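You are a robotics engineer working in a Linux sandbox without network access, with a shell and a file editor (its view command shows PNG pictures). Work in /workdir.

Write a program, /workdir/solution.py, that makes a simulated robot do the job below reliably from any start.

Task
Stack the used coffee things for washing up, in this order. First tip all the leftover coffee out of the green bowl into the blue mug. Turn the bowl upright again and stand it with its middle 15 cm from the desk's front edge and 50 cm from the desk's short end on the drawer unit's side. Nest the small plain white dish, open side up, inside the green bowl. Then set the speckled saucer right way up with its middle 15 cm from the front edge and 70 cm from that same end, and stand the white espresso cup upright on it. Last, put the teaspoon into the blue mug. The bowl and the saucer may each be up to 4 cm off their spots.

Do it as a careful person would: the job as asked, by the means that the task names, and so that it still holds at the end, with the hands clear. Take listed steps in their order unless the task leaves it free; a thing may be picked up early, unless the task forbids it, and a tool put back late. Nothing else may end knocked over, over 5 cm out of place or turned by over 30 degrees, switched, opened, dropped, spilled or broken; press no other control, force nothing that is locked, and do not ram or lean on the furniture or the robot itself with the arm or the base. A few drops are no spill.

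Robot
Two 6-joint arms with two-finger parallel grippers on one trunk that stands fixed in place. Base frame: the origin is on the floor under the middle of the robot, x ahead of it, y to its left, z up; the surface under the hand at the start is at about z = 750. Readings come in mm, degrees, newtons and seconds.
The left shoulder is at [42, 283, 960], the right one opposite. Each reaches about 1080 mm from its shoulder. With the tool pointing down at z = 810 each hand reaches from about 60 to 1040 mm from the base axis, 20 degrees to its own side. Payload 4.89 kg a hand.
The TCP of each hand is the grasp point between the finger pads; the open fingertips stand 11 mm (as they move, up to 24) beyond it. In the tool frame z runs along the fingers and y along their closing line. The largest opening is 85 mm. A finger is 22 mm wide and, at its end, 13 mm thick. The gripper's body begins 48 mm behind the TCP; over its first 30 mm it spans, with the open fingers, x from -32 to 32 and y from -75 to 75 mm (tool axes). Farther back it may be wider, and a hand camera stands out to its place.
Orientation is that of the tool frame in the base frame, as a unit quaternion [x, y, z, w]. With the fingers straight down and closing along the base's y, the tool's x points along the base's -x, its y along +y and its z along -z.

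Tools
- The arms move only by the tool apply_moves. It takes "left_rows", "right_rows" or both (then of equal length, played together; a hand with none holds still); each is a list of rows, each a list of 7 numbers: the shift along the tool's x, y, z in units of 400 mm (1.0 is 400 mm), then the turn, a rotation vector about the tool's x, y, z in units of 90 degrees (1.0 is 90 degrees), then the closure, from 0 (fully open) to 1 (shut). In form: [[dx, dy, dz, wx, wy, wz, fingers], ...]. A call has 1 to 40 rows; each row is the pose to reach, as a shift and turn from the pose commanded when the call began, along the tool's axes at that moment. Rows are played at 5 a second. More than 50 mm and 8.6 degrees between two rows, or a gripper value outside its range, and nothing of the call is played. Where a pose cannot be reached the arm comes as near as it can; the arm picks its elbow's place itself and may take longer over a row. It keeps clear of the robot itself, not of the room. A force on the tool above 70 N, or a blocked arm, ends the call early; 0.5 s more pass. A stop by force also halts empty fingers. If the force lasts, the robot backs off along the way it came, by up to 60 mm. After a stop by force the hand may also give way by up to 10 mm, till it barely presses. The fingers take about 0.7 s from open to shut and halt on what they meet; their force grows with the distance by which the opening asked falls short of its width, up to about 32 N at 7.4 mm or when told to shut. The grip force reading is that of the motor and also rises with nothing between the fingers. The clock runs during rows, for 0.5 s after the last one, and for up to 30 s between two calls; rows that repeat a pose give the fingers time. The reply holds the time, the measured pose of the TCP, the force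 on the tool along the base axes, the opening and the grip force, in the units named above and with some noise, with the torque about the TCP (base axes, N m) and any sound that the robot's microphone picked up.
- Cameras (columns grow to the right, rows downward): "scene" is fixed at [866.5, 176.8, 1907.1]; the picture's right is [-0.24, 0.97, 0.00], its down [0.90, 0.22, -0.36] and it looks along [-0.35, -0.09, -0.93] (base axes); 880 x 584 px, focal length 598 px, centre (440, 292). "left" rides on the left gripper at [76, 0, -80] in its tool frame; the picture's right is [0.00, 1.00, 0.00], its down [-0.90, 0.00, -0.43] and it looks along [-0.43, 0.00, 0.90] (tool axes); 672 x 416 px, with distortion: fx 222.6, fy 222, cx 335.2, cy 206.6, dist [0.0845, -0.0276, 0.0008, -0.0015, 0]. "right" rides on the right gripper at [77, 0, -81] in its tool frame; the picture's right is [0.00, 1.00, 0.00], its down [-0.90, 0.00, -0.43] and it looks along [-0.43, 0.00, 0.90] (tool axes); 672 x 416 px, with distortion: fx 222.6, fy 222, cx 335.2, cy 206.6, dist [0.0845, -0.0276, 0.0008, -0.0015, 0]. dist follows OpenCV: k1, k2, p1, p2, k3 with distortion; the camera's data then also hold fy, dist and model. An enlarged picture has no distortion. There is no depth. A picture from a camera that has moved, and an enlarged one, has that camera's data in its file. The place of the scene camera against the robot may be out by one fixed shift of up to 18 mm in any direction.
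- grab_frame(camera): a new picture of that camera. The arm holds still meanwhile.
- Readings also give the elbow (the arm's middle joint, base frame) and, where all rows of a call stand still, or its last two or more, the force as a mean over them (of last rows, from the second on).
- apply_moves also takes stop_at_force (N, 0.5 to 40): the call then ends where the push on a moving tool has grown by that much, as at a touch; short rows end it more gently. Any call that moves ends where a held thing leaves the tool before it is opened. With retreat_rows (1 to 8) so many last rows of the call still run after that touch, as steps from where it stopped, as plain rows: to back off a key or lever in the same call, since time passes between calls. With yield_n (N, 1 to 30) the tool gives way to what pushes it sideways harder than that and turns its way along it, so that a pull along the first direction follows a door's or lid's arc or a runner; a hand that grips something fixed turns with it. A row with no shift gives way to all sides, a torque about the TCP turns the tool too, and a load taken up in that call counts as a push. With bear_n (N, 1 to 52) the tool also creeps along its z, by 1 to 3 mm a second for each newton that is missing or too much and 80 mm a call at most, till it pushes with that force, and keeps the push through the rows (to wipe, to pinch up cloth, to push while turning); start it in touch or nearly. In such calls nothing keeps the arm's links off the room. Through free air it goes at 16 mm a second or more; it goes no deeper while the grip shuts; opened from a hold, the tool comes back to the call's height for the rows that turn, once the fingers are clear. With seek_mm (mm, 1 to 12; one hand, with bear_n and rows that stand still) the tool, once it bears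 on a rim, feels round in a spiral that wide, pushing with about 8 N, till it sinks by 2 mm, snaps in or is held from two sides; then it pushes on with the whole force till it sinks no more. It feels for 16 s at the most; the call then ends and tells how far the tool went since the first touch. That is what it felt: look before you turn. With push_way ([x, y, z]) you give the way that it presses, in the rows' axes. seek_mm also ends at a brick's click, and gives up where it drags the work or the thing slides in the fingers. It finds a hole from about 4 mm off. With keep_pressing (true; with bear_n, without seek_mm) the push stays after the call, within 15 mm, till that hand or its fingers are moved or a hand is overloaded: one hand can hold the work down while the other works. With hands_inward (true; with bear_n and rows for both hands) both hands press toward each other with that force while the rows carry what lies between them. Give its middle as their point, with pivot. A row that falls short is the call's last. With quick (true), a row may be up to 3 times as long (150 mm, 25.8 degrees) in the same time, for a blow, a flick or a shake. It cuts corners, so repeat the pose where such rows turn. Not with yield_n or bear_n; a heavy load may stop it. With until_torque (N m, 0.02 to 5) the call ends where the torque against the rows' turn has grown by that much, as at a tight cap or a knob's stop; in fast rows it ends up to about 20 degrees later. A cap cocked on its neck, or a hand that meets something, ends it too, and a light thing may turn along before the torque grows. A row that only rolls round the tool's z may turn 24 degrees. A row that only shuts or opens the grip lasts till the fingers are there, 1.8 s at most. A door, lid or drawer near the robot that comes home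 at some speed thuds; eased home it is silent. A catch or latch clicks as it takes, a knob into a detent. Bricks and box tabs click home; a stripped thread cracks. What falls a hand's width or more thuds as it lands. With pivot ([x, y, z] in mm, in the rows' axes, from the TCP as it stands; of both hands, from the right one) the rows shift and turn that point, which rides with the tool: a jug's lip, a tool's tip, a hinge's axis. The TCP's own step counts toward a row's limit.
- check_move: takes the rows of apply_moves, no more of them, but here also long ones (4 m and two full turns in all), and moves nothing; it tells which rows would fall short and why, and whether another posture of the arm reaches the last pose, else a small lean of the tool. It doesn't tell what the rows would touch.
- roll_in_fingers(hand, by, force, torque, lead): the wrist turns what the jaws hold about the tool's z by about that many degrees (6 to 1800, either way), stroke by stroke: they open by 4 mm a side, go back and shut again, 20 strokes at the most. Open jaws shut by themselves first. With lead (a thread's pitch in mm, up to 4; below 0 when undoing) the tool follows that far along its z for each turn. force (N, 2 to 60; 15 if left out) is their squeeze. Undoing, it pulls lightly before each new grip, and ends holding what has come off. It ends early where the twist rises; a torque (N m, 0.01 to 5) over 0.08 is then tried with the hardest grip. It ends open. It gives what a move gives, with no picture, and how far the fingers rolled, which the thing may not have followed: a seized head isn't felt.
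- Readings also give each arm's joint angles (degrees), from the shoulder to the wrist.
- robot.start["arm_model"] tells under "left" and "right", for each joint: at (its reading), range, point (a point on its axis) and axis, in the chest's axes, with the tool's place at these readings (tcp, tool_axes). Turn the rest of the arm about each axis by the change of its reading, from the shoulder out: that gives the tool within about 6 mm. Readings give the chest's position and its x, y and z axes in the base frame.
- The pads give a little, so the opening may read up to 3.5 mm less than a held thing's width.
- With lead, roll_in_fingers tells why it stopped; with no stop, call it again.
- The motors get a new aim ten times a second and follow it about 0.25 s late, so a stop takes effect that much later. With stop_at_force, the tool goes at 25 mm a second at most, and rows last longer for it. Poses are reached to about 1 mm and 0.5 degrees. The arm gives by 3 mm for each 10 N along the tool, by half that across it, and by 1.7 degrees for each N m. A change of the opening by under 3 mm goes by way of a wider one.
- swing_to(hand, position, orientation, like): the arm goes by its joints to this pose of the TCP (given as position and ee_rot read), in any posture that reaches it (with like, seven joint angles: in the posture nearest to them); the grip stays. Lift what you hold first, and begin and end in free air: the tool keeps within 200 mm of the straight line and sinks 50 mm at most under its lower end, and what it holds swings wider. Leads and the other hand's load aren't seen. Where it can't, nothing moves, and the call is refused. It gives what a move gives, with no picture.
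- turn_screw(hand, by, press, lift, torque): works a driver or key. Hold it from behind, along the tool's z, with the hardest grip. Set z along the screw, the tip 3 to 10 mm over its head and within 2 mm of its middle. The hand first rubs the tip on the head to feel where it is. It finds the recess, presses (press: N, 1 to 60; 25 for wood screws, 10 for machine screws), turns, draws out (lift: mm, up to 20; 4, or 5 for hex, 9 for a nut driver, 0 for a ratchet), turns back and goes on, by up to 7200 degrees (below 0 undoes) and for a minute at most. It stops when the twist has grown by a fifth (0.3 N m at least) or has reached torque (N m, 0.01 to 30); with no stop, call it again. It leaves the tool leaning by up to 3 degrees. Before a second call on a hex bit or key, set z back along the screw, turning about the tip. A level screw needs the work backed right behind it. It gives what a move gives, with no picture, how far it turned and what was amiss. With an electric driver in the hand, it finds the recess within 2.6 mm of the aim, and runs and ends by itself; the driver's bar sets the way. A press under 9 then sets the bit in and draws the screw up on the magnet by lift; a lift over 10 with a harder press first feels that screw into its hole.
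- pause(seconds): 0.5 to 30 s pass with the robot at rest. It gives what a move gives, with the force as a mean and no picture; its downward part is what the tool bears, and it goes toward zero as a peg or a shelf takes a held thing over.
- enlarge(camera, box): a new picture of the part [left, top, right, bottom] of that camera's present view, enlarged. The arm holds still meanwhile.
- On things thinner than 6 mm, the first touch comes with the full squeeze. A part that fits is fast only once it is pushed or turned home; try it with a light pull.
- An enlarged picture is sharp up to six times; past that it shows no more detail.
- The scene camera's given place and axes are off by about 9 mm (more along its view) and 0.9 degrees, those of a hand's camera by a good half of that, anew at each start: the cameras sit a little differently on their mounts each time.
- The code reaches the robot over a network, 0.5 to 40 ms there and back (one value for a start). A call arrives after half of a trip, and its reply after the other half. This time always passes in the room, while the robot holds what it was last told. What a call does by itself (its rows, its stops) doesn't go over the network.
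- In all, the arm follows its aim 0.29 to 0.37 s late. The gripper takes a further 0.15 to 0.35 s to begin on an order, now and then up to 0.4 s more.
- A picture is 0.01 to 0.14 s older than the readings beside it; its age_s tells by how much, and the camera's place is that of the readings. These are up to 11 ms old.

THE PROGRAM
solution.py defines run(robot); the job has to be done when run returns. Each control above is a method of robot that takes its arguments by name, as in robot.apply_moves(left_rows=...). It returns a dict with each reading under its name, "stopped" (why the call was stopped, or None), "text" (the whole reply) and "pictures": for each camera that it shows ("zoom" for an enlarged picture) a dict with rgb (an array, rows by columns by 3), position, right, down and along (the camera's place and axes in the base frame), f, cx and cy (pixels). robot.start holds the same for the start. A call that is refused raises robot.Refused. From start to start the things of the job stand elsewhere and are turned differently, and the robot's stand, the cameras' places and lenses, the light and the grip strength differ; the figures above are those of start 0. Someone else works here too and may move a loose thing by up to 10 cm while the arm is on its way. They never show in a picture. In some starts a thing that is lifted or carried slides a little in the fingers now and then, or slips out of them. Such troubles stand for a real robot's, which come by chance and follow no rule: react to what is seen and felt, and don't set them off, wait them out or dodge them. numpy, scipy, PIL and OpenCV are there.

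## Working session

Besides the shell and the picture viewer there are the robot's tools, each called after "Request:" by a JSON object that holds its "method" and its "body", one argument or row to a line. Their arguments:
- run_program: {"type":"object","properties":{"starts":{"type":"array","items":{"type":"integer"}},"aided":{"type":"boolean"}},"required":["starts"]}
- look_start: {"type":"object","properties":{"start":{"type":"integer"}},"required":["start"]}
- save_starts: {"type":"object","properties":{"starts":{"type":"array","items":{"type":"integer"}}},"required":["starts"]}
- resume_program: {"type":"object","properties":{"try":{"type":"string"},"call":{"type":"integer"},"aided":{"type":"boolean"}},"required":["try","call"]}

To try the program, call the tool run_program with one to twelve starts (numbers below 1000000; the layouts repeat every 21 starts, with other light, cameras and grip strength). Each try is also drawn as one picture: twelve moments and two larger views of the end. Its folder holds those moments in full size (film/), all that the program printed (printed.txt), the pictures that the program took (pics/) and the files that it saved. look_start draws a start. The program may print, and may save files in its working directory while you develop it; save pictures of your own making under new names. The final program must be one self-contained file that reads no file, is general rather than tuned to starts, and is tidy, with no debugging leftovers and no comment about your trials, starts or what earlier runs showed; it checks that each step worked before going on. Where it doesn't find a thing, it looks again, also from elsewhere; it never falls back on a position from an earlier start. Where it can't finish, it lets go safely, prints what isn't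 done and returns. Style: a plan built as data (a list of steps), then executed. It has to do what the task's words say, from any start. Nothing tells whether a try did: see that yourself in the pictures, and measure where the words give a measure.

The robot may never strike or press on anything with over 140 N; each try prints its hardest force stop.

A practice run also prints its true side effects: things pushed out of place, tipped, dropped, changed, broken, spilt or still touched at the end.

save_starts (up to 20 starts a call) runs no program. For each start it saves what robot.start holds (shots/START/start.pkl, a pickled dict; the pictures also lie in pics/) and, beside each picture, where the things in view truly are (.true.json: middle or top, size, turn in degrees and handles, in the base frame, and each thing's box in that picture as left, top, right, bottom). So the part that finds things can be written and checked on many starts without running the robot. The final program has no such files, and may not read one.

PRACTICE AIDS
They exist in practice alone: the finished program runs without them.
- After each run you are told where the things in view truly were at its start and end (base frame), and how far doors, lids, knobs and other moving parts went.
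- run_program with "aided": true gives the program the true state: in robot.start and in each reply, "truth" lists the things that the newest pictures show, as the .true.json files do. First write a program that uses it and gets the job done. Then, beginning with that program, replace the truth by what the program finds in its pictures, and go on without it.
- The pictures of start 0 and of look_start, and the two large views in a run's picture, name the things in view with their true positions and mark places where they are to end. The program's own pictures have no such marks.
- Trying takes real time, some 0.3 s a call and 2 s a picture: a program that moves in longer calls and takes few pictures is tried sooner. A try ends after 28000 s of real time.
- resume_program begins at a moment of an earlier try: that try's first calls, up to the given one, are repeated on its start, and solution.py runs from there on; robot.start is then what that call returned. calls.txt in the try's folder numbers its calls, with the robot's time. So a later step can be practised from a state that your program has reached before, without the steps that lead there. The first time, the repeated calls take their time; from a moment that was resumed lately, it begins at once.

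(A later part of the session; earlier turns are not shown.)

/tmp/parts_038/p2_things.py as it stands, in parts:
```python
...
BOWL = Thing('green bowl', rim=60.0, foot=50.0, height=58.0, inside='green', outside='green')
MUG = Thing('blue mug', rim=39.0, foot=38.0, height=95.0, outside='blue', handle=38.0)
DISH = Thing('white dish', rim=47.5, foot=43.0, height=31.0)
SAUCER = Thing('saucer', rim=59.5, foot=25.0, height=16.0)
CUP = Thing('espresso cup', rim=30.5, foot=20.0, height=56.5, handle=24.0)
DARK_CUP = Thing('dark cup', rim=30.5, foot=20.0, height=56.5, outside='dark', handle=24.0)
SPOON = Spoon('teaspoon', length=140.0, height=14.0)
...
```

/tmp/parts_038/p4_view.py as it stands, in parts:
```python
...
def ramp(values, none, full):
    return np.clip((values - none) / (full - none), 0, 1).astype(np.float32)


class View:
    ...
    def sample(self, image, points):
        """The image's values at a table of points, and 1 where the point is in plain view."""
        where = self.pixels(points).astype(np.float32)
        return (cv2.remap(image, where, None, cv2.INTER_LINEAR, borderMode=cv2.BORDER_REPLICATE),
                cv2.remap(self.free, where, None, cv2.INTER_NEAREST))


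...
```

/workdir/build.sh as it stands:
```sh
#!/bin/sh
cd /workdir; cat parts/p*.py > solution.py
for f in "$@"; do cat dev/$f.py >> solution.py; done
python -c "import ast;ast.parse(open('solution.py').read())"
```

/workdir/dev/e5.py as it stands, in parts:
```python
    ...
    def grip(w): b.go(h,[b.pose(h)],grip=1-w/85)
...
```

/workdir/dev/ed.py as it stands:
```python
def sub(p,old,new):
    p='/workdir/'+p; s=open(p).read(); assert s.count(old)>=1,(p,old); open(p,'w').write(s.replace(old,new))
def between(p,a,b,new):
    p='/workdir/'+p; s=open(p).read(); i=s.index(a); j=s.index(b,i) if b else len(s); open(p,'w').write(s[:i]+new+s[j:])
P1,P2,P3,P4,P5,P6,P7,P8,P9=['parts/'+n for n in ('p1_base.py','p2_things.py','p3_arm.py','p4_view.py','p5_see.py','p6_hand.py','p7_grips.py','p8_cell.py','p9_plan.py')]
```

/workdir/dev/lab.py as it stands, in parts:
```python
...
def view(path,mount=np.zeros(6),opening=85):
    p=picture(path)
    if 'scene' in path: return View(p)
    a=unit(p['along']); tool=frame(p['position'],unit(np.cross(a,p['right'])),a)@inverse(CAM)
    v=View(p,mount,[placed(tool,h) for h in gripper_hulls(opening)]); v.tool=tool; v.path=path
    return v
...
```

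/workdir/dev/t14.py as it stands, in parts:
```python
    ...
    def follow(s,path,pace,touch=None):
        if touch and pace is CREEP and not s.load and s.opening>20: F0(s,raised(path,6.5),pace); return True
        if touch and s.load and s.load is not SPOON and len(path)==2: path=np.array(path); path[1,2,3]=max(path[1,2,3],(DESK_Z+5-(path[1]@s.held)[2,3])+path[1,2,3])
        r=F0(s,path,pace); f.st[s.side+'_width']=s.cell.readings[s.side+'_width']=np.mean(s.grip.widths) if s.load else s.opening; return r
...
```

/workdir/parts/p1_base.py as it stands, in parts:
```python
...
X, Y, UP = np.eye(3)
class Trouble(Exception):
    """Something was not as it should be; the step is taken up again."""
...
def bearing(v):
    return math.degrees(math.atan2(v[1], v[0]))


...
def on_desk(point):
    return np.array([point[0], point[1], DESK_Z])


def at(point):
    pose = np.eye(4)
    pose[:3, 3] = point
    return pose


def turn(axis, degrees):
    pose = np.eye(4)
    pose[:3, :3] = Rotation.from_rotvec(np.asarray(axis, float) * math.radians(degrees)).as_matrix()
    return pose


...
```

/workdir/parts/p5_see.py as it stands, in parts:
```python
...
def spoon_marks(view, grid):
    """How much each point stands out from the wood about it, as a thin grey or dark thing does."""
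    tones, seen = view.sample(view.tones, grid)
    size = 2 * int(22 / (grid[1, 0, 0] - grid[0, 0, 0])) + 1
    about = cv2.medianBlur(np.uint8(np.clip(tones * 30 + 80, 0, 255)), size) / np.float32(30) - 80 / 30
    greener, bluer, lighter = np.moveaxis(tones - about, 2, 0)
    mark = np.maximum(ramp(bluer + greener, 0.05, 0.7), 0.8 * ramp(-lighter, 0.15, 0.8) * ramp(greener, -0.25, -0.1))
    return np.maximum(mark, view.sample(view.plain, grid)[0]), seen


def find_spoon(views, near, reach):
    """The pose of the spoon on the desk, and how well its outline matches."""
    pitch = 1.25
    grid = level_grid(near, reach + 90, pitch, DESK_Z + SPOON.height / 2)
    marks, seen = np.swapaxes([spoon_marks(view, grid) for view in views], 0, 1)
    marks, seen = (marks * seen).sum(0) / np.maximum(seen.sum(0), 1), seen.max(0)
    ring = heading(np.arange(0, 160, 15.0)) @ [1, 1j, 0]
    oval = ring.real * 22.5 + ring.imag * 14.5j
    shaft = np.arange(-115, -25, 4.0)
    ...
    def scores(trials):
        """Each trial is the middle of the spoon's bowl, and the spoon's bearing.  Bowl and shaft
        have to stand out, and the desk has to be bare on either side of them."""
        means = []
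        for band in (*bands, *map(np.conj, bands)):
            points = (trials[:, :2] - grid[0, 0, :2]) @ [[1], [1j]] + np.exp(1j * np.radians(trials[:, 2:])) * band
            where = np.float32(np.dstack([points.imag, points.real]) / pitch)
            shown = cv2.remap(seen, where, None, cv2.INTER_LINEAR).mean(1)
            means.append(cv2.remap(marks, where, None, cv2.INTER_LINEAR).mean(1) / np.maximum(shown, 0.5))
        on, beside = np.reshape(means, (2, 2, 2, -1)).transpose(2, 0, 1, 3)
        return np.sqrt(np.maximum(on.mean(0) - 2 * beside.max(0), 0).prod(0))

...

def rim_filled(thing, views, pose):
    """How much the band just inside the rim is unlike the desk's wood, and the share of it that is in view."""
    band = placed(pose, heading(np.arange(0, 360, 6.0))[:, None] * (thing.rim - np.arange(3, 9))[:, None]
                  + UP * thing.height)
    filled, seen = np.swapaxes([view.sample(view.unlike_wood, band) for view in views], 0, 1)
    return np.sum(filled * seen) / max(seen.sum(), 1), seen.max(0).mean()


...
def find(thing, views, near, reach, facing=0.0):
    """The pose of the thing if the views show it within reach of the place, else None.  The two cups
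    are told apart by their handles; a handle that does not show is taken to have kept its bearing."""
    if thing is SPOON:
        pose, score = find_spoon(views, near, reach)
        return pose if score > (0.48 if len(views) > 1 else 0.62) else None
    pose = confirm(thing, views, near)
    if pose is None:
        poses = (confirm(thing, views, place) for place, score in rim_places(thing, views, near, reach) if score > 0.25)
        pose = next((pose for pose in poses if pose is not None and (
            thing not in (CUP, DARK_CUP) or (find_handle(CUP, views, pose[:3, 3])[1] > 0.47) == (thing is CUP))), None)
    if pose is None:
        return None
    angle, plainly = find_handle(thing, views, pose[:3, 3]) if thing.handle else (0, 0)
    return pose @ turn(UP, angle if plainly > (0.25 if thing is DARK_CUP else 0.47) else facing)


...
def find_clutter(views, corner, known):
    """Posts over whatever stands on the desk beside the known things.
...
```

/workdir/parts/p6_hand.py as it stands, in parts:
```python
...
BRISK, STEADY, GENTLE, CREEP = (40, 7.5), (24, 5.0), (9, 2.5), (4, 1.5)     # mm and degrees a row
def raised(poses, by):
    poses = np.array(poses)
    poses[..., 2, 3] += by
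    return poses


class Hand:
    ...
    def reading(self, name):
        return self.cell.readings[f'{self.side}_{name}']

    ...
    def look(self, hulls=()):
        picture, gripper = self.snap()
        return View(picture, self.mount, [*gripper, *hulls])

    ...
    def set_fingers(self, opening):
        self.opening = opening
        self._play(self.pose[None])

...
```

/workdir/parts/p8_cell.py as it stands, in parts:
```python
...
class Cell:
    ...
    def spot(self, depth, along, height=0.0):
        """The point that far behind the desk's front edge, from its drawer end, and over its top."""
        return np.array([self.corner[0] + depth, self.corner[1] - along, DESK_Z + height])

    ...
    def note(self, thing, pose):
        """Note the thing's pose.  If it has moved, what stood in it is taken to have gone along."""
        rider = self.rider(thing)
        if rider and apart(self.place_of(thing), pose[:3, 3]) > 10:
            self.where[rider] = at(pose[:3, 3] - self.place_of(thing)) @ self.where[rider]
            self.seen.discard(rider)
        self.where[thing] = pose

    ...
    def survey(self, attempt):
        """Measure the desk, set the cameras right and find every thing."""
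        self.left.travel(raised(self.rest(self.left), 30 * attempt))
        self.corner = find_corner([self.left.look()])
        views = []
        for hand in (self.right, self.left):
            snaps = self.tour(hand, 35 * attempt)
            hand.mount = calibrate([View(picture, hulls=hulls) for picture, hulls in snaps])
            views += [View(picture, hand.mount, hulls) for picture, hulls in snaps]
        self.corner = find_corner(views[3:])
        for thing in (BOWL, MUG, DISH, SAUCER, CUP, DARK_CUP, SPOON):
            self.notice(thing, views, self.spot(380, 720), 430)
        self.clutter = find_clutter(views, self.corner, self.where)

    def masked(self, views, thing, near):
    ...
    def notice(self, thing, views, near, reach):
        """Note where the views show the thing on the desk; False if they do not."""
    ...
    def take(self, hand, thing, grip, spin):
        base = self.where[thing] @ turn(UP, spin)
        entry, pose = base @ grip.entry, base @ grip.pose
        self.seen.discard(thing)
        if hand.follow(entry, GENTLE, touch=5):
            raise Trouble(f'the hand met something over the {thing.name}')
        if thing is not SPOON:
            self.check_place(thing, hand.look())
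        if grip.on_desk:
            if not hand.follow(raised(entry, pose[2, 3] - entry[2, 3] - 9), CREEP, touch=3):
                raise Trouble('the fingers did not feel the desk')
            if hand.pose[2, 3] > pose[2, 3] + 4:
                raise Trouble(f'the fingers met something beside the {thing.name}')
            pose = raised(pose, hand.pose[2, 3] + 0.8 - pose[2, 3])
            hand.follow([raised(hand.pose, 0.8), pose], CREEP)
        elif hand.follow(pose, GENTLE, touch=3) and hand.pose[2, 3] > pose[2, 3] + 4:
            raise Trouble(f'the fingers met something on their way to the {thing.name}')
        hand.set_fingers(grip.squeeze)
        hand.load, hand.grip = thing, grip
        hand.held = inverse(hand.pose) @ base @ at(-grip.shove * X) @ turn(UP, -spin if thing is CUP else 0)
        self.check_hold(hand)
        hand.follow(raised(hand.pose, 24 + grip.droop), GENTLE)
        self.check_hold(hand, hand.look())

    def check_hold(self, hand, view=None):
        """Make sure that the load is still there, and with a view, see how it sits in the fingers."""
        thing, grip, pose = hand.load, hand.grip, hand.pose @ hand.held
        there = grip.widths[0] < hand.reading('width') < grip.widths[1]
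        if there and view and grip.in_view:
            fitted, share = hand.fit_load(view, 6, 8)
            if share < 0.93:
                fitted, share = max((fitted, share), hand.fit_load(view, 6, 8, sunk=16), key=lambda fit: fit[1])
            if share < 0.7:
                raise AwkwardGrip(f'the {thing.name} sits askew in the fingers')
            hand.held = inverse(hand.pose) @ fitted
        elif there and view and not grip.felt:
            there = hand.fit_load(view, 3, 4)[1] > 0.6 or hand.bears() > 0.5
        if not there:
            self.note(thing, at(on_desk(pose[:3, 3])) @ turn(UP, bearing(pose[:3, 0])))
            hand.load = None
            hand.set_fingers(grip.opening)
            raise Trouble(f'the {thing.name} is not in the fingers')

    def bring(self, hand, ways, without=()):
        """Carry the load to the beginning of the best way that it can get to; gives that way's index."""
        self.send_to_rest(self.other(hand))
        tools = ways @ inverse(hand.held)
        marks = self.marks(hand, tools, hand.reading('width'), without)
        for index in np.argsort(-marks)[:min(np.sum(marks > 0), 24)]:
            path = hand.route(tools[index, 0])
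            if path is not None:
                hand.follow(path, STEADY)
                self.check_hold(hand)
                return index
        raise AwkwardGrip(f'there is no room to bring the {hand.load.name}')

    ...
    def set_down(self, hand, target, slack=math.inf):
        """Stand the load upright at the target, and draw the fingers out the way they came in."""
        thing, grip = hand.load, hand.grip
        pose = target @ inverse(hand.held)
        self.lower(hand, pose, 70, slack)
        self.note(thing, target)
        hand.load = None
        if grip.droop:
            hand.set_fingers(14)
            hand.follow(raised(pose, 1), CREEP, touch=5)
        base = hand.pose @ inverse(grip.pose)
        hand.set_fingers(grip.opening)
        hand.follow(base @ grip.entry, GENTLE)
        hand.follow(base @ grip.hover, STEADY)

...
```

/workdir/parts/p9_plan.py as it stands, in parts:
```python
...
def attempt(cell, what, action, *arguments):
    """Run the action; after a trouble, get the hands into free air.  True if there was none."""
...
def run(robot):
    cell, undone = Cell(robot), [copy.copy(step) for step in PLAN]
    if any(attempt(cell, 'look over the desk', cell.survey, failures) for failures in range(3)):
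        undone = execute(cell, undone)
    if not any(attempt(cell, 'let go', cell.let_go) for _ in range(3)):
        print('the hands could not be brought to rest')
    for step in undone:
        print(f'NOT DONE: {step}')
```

View /workdir/v/a.png

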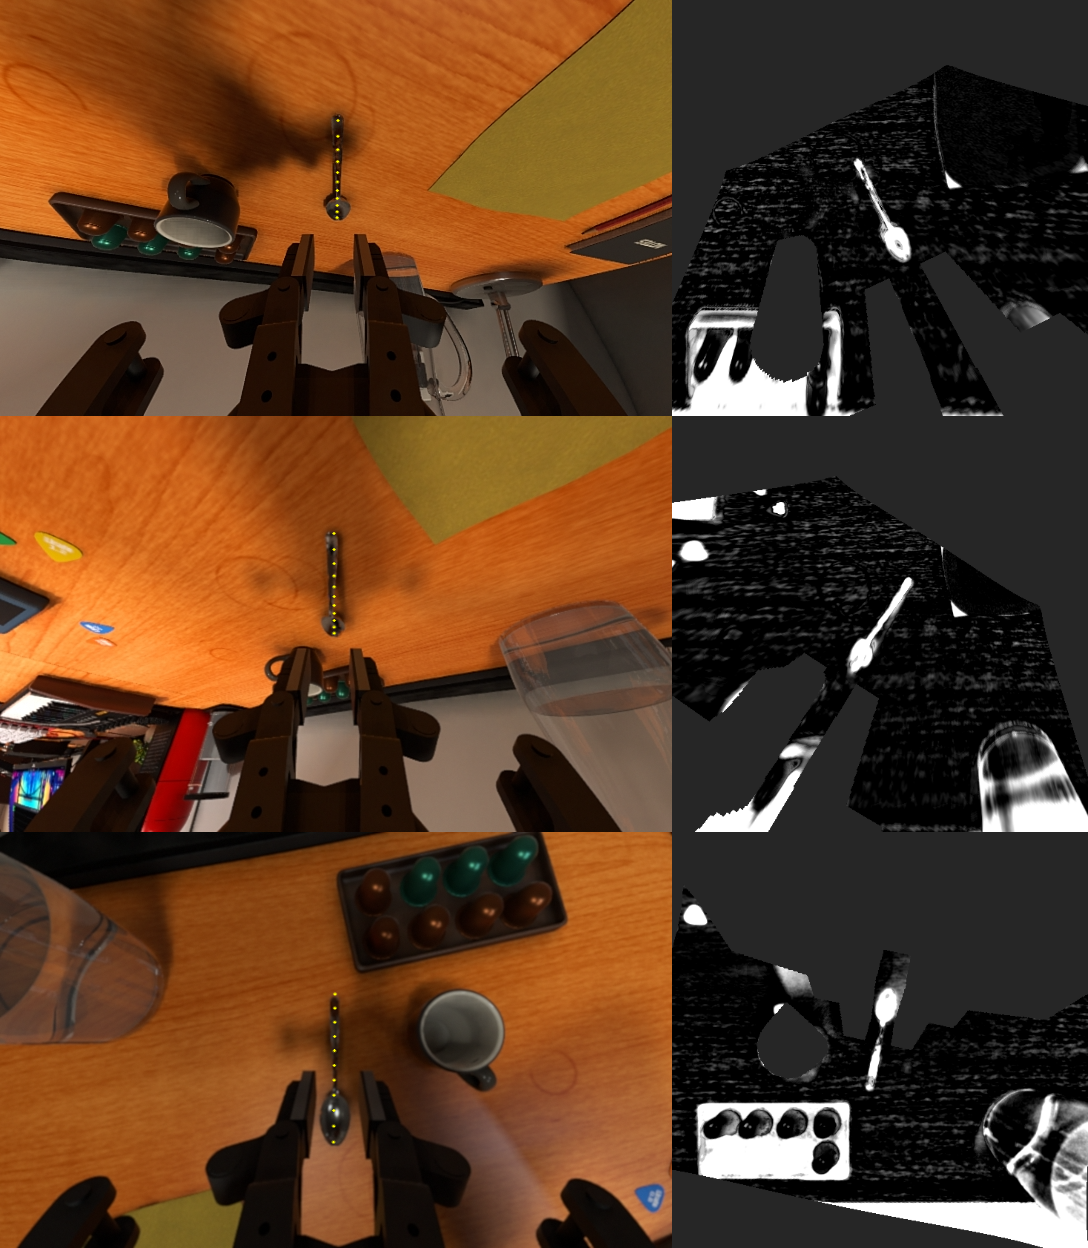

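```bash
cd /workdir; cat > /tmp/va.py <<'E'
def spoon_marks(view, grid):
    tones, seen = view.sample(view.tones, grid)
    size = 2 * int(22 / (grid[1, 0, 0] - grid[0, 0, 0])) + 1
    about = cv2.medianBlur(np.uint8(np.clip(tones * 30 + 80, 0, 255)), size) / np.float32(30) - 80 / 30
    greener, bluer, lighter = np.moveaxis(tones - about, 2, 0)
    mark = np.maximum(ramp(bluer + greener, 0.05, 0.7), 0.8 * ramp(-lighter, 0.15, 0.8) * ramp(greener, -0.25, -0.1))
    return np.maximum(mark, view.sample(view.plain * ramp(view.light, 0, -0.3), grid)[0]), seen
E
cat > /tmp/vb.py <<'E'
exec(open('/tmp/va.py').read())
s=open('/workdir/parts/p5_see.py').read(); s=s[s.index('def find_spoon'):s.index('def rim_filled')]
exec(s.replace("return np.sqrt(np.maximum(on.mean(0) - 2 * beside.max(0), 0).prod(0))","c=np.maximum(on.mean(0) - 2 * beside.max(0), 0); return c[0]**(1/3)*c[1]**(2/3)"))
E
python dev/t45.py /tmp/va.py;  python dev/t45.py /tmp/vb.py
```

```text
survey 18
 low true, 223/survey 0.47, 223/survey 0.48, 225/survey 0.53, 306/survey 0.59, 210/survey 0.60, 305/survey 0.61, 302/survey 0.61
 errors, 230/survey 4.7 2deg, 223/survey 6.1 -1deg, 223/survey 5.6 -0deg, 220/survey 4.7 1deg
 high false, 301/survey 0.33@422,1194, 305/survey 0.33@413,1186, 220/survey 0.32@697,654, 229/survey 0.31@700,672, 213/survey 0.30@700,657, 302/survey 0.30@699,650, 304/survey 0.28@413,894
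look 31
 low true, 305/look31 0.69, 306/look41 0.70, 223/look31 0.70, 223/look33 0.70, 210/look33 0.74, 221/look32 0.75, 225/look32 0.76
 errors, 230/look104 5.3 2deg, 230/look112 5.2 2deg, 230/look48 4.5 3deg, 230/look35 4.8 2deg
 high false, 213/look35 0.58@716,651, 305/look31 0.56@712,651, 306/look41 0.54@417,891, 221/look32 0.52@708,653, 223/look33 0.51@658,702, 210/look33 0.49@697,650, 223/look31 0.48@657,703
survey 18
 low true, 223/survey 0.48, 225/survey 0.48, 223/survey 0.49, 306/survey 0.56, 210/survey 0.57, 302/survey 0.58, 304/survey 0.59
 errors, 230/survey 4.5 2deg, 223/survey 6.0 -0deg, 223/survey 5.6 -0deg, 230/survey 3.8 2deg
 high false, 301/survey 0.36@422,1198, 305/survey 0.33@413,1182, 225/survey 0.33@412,1185, 210/survey 0.33@708,648, 211/survey 0.32@413,1205, 220/survey 0.32@701,654, 229/survey 0.31@708,672
look 31
 low true, 223/look31 0.63, 223/look33 0.64, 305/look31 0.68, 306/look41 0.69, 210/look33 0.72, 225/look32 0.74, 230/look35 0.75
 errors, 230/look112 5.1 2deg, 230/look35 4.8 2deg, 230/look104 5.1 2deg, 230/look88 4.7 2deg
 high false, 213/look35 0.60@711,650, 305/look31 0.59@712,651, 223/look33 0.55@658,702, 221/look32 0.53@707,652, 214/look32 0.52@794,635, 223/look31 0.51@658,702, 306/look41 0.49@417,891
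```

```bash
cd /workdir; cat > /tmp/e4.py <<'E'
exec(open('/workdir/dev/ed.py').read())
sub(P5,"view.sample(view.plain, grid)[0]), seen","view.sample(view.plain * ramp(view.light, 0, -0.3), grid)[0]), seen")
sub(P5,'''        pose, score = find_spoon(views, near, reach)
        return pose if score > (0.48 if len(views) > 1 else 0.62) else None
''','''        for scope, least in ((10, 0.5), (reach, 0.42 if len(views) > 1 else 0.62)):
            pose, score = find_spoon(views, near, scope)
            if score > least:
                return pose
        return None
''')
sub(P8,'''        for thing in (BOWL, MUG, DISH, SAUCER, CUP, DARK_CUP, SPOON):
            self.notice(thing, views, self.spot(380, 720), 430)
        self.clutter = find_clutter(views, self.corner, self.where)
''','''        things = (BOWL, MUG, DISH, SAUCER, CUP, DARK_CUP, SPOON)
        for thing in things:
            self.notice(thing, views, self.spot(380, 720), 430)
        self.clutter = find_clutter(views, self.corner, self.where)
        missing = [thing.name for thing in things if thing not in self.where and thing is not DARK_CUP]
        if missing:
            raise Trouble(f'not seen: {", ".join(missing)}')
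''')
sub(P9,'''    if any(attempt(cell, 'look over the desk', cell.survey, failures) for failures in range(3)):
''','''    if any(attempt(cell, 'look over the desk', cell.survey, failures) for failures in range(3)) or cell.where:
''')
sub(P8,'''        self.check_hold(hand)
        hand.follow(raised(hand.pose, 24 + grip.droop), GENTLE)
        self.check_hold(hand, hand.look())
''','''        self.check_hold(hand)
        firmness = hand.reading('finger_force')
        hand.follow(raised(hand.pose, 24 + grip.droop), GENTLE)
        if hand.reading('finger_force') < firmness / 2 - 1:     # the thing is on its way out of the fingers
            self.lose(hand)
        self.check_hold(hand, hand.look())

    def lose(self, hand):
        """Give the load up as lying on the desk below."""
        thing, pose = hand.load, hand.pose @ hand.held
        self.note(thing, at(on_desk(pose[:3, 3])) @ turn(UP, bearing(pose[:3, 0])))
        hand.load = None
        hand.set_fingers(hand.grip.opening)
        raise Trouble(f'the {thing.name} is not in the fingers')
''')
between(P8,"        if not there:\n","    def bring(","        if not there:\n            self.lose(hand)\n\n")
sub(P8,"thing, grip, pose = hand.load, hand.grip, hand.pose @ hand.held\n        there","thing, grip = hand.load, hand.grip\n        there")
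E
python /tmp/e4.py; ./build.sh trace; grep -n "" runs/039_start306/trace.txt | sed -n '152,200p' | cut -c1-170 | grep -v "find\|place"
```

```text
153: 281.3     l apply 11 [857.0, 102.0, 789.0] w 24.0 ff 0.1 F [0.2, -0.4, -0.4] 
154: 283.1     l apply 7 [858.0, 102.0, 776.0] w 24.0 ff 0.1 F [0.7, -0.7, 0.6] stopped in row 7 (left hand): the force on the tool changed by as much as was asked; the c
155: 284.0     l apply 1 [857.0, 102.0, 777.0] w 24.0 ff 0.1 F [0.0, 0.4, 0.1] 
156: 285.6     l apply 1 [857.0, 102.0, 777.0] w 7.8 ff 44.2 F [-0.9, 0.1, 0.2] 
157: 287.3     l apply 5 [857.0, 102.0, 801.0] w 7.8 ff 44.8 F [1.0, 0.1, -0.2] 
158: 290.0     l apply 28 [758.0, 7.0, 839.0] w 0.0 ff 36.1 F [0.1, 0.9, 0.5] stopped in row 9 (left hand): the held thing left the tool; the commanded pose is now the me
159: 290.0 >>> put the teaspoon into the blue mug: stopped in row 9 (left hand): the held thing left the tool; the commanded pose is now the measured one
160: 291.5     l pause 0 [759.0, 8.0, 839.0] w 0.0 ff 36.1 F [-0.1, 0.3, 0.2] 
161: 293.1     l apply 1 [759.0, 8.0, 839.0] w 23.9 ff 0.2 F [0.4, -1.3, 0.5] 
162: 295.2     l apply 7 [759.0, 7.0, 880.0] w 23.9 ff 0.1 F [-0.4, -0.2, -0.3] 
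163: 297.1     l apply 5 [758.0, 4.0, 939.0] w 23.9 ff 0.1 F [-0.3, 0.5, 0.0] 
165: 297.1 grip teaspoon left # 0 spin 0.0 2.1s
166: 302.0     l apply 5 [794.0, 90.0, 864.0] w 23.9 ff 0.0 F [0.6, 0.0, -0.1] 
168: 306.9     l apply 11 [817.0, 78.0, 790.0] w 23.9 ff 0.1 F [0.7, -0.4, 0.5] 
169: 308.9     l apply 8 [816.0, 78.0, 776.0] w 23.9 ff 0.4 F [0.8, 0.5, 1.0] stopped in row 7 (left hand): the force on the tool changed by as much as was asked; the com
170: 309.8     l apply 1 [816.0, 77.0, 777.0] w 23.9 ff 0.0 F [-0.2, 0.6, 1.2] 
171: 311.1     l apply 1 [816.0, 77.0, 777.0] w 7.4 ff 44.3 F [-0.2, -0.9, -0.8] 
172: 312.9     l apply 5 [816.0, 77.0, 801.0] w 7.4 ff 44.9 F [-1.3, 0.4, 0.3] 
173: 319.3     l apply 26 [437.0, -298.0, 961.0] w 7.4 ff 45.6 F [0.1, -0.2, 0.2] 
175: 326.5     l apply 30 [436.0, -278.0, 967.0] w 2.8 ff 40.1 F [0.3, 0.2, 0.0] 
178: 331.7     l apply 14 [438.0, -277.0, 867.0] w 2.8 ff 39.2 F [-0.7, -0.1, -0.4] 
179: 331.7 lowered teaspoon -23.7
180: 333.0     l apply 1 [438.0, -277.0, 867.0] w 23.8 ff 0.0 F [0.1, 0.6, 0.0] 
181: 336.3     l apply 13 [465.0, -262.0, 955.0] w 23.8 ff 0.1 F [0.4, -0.2, -0.2] 
182: 339.0     l apply 9 [456.0, -276.0, 1000.0] w 23.8 ff 0.0 F [0.0, 0.4, 0.2] 
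184: 339.0 spoon_in True look 45
185: 339.0 >>> done: put the teaspoon into the blue mug
186: 341.7     l apply 8 [517.0, -53.0, 941.0] w 23.8 ff 0.1 F [-0.6, -0.1, -0.2] 
188: 342.9     l apply 1 [514.0, -55.0, 945.0] w 23.8 ff 0.1 F [-0.4, -0.5, 0.0] 
190: 345.6     l apply 8 [515.0, 153.0, 939.0] w 23.8 ff 0.0 F [-0.1, -0.4, 0.0] 
192: 346.8     l apply 1 [516.0, 151.0, 945.0] w 23.8 ff 0.0 F [0.7, 0.2, 0.3] 
194: 346.8 >>> done: look over the stacks once more
195: 349.9     l apply 10 [391.0, 348.0, 1101.0] w 23.8 ff 0.1 F [-1.0, 0.3, -1.0] 
```

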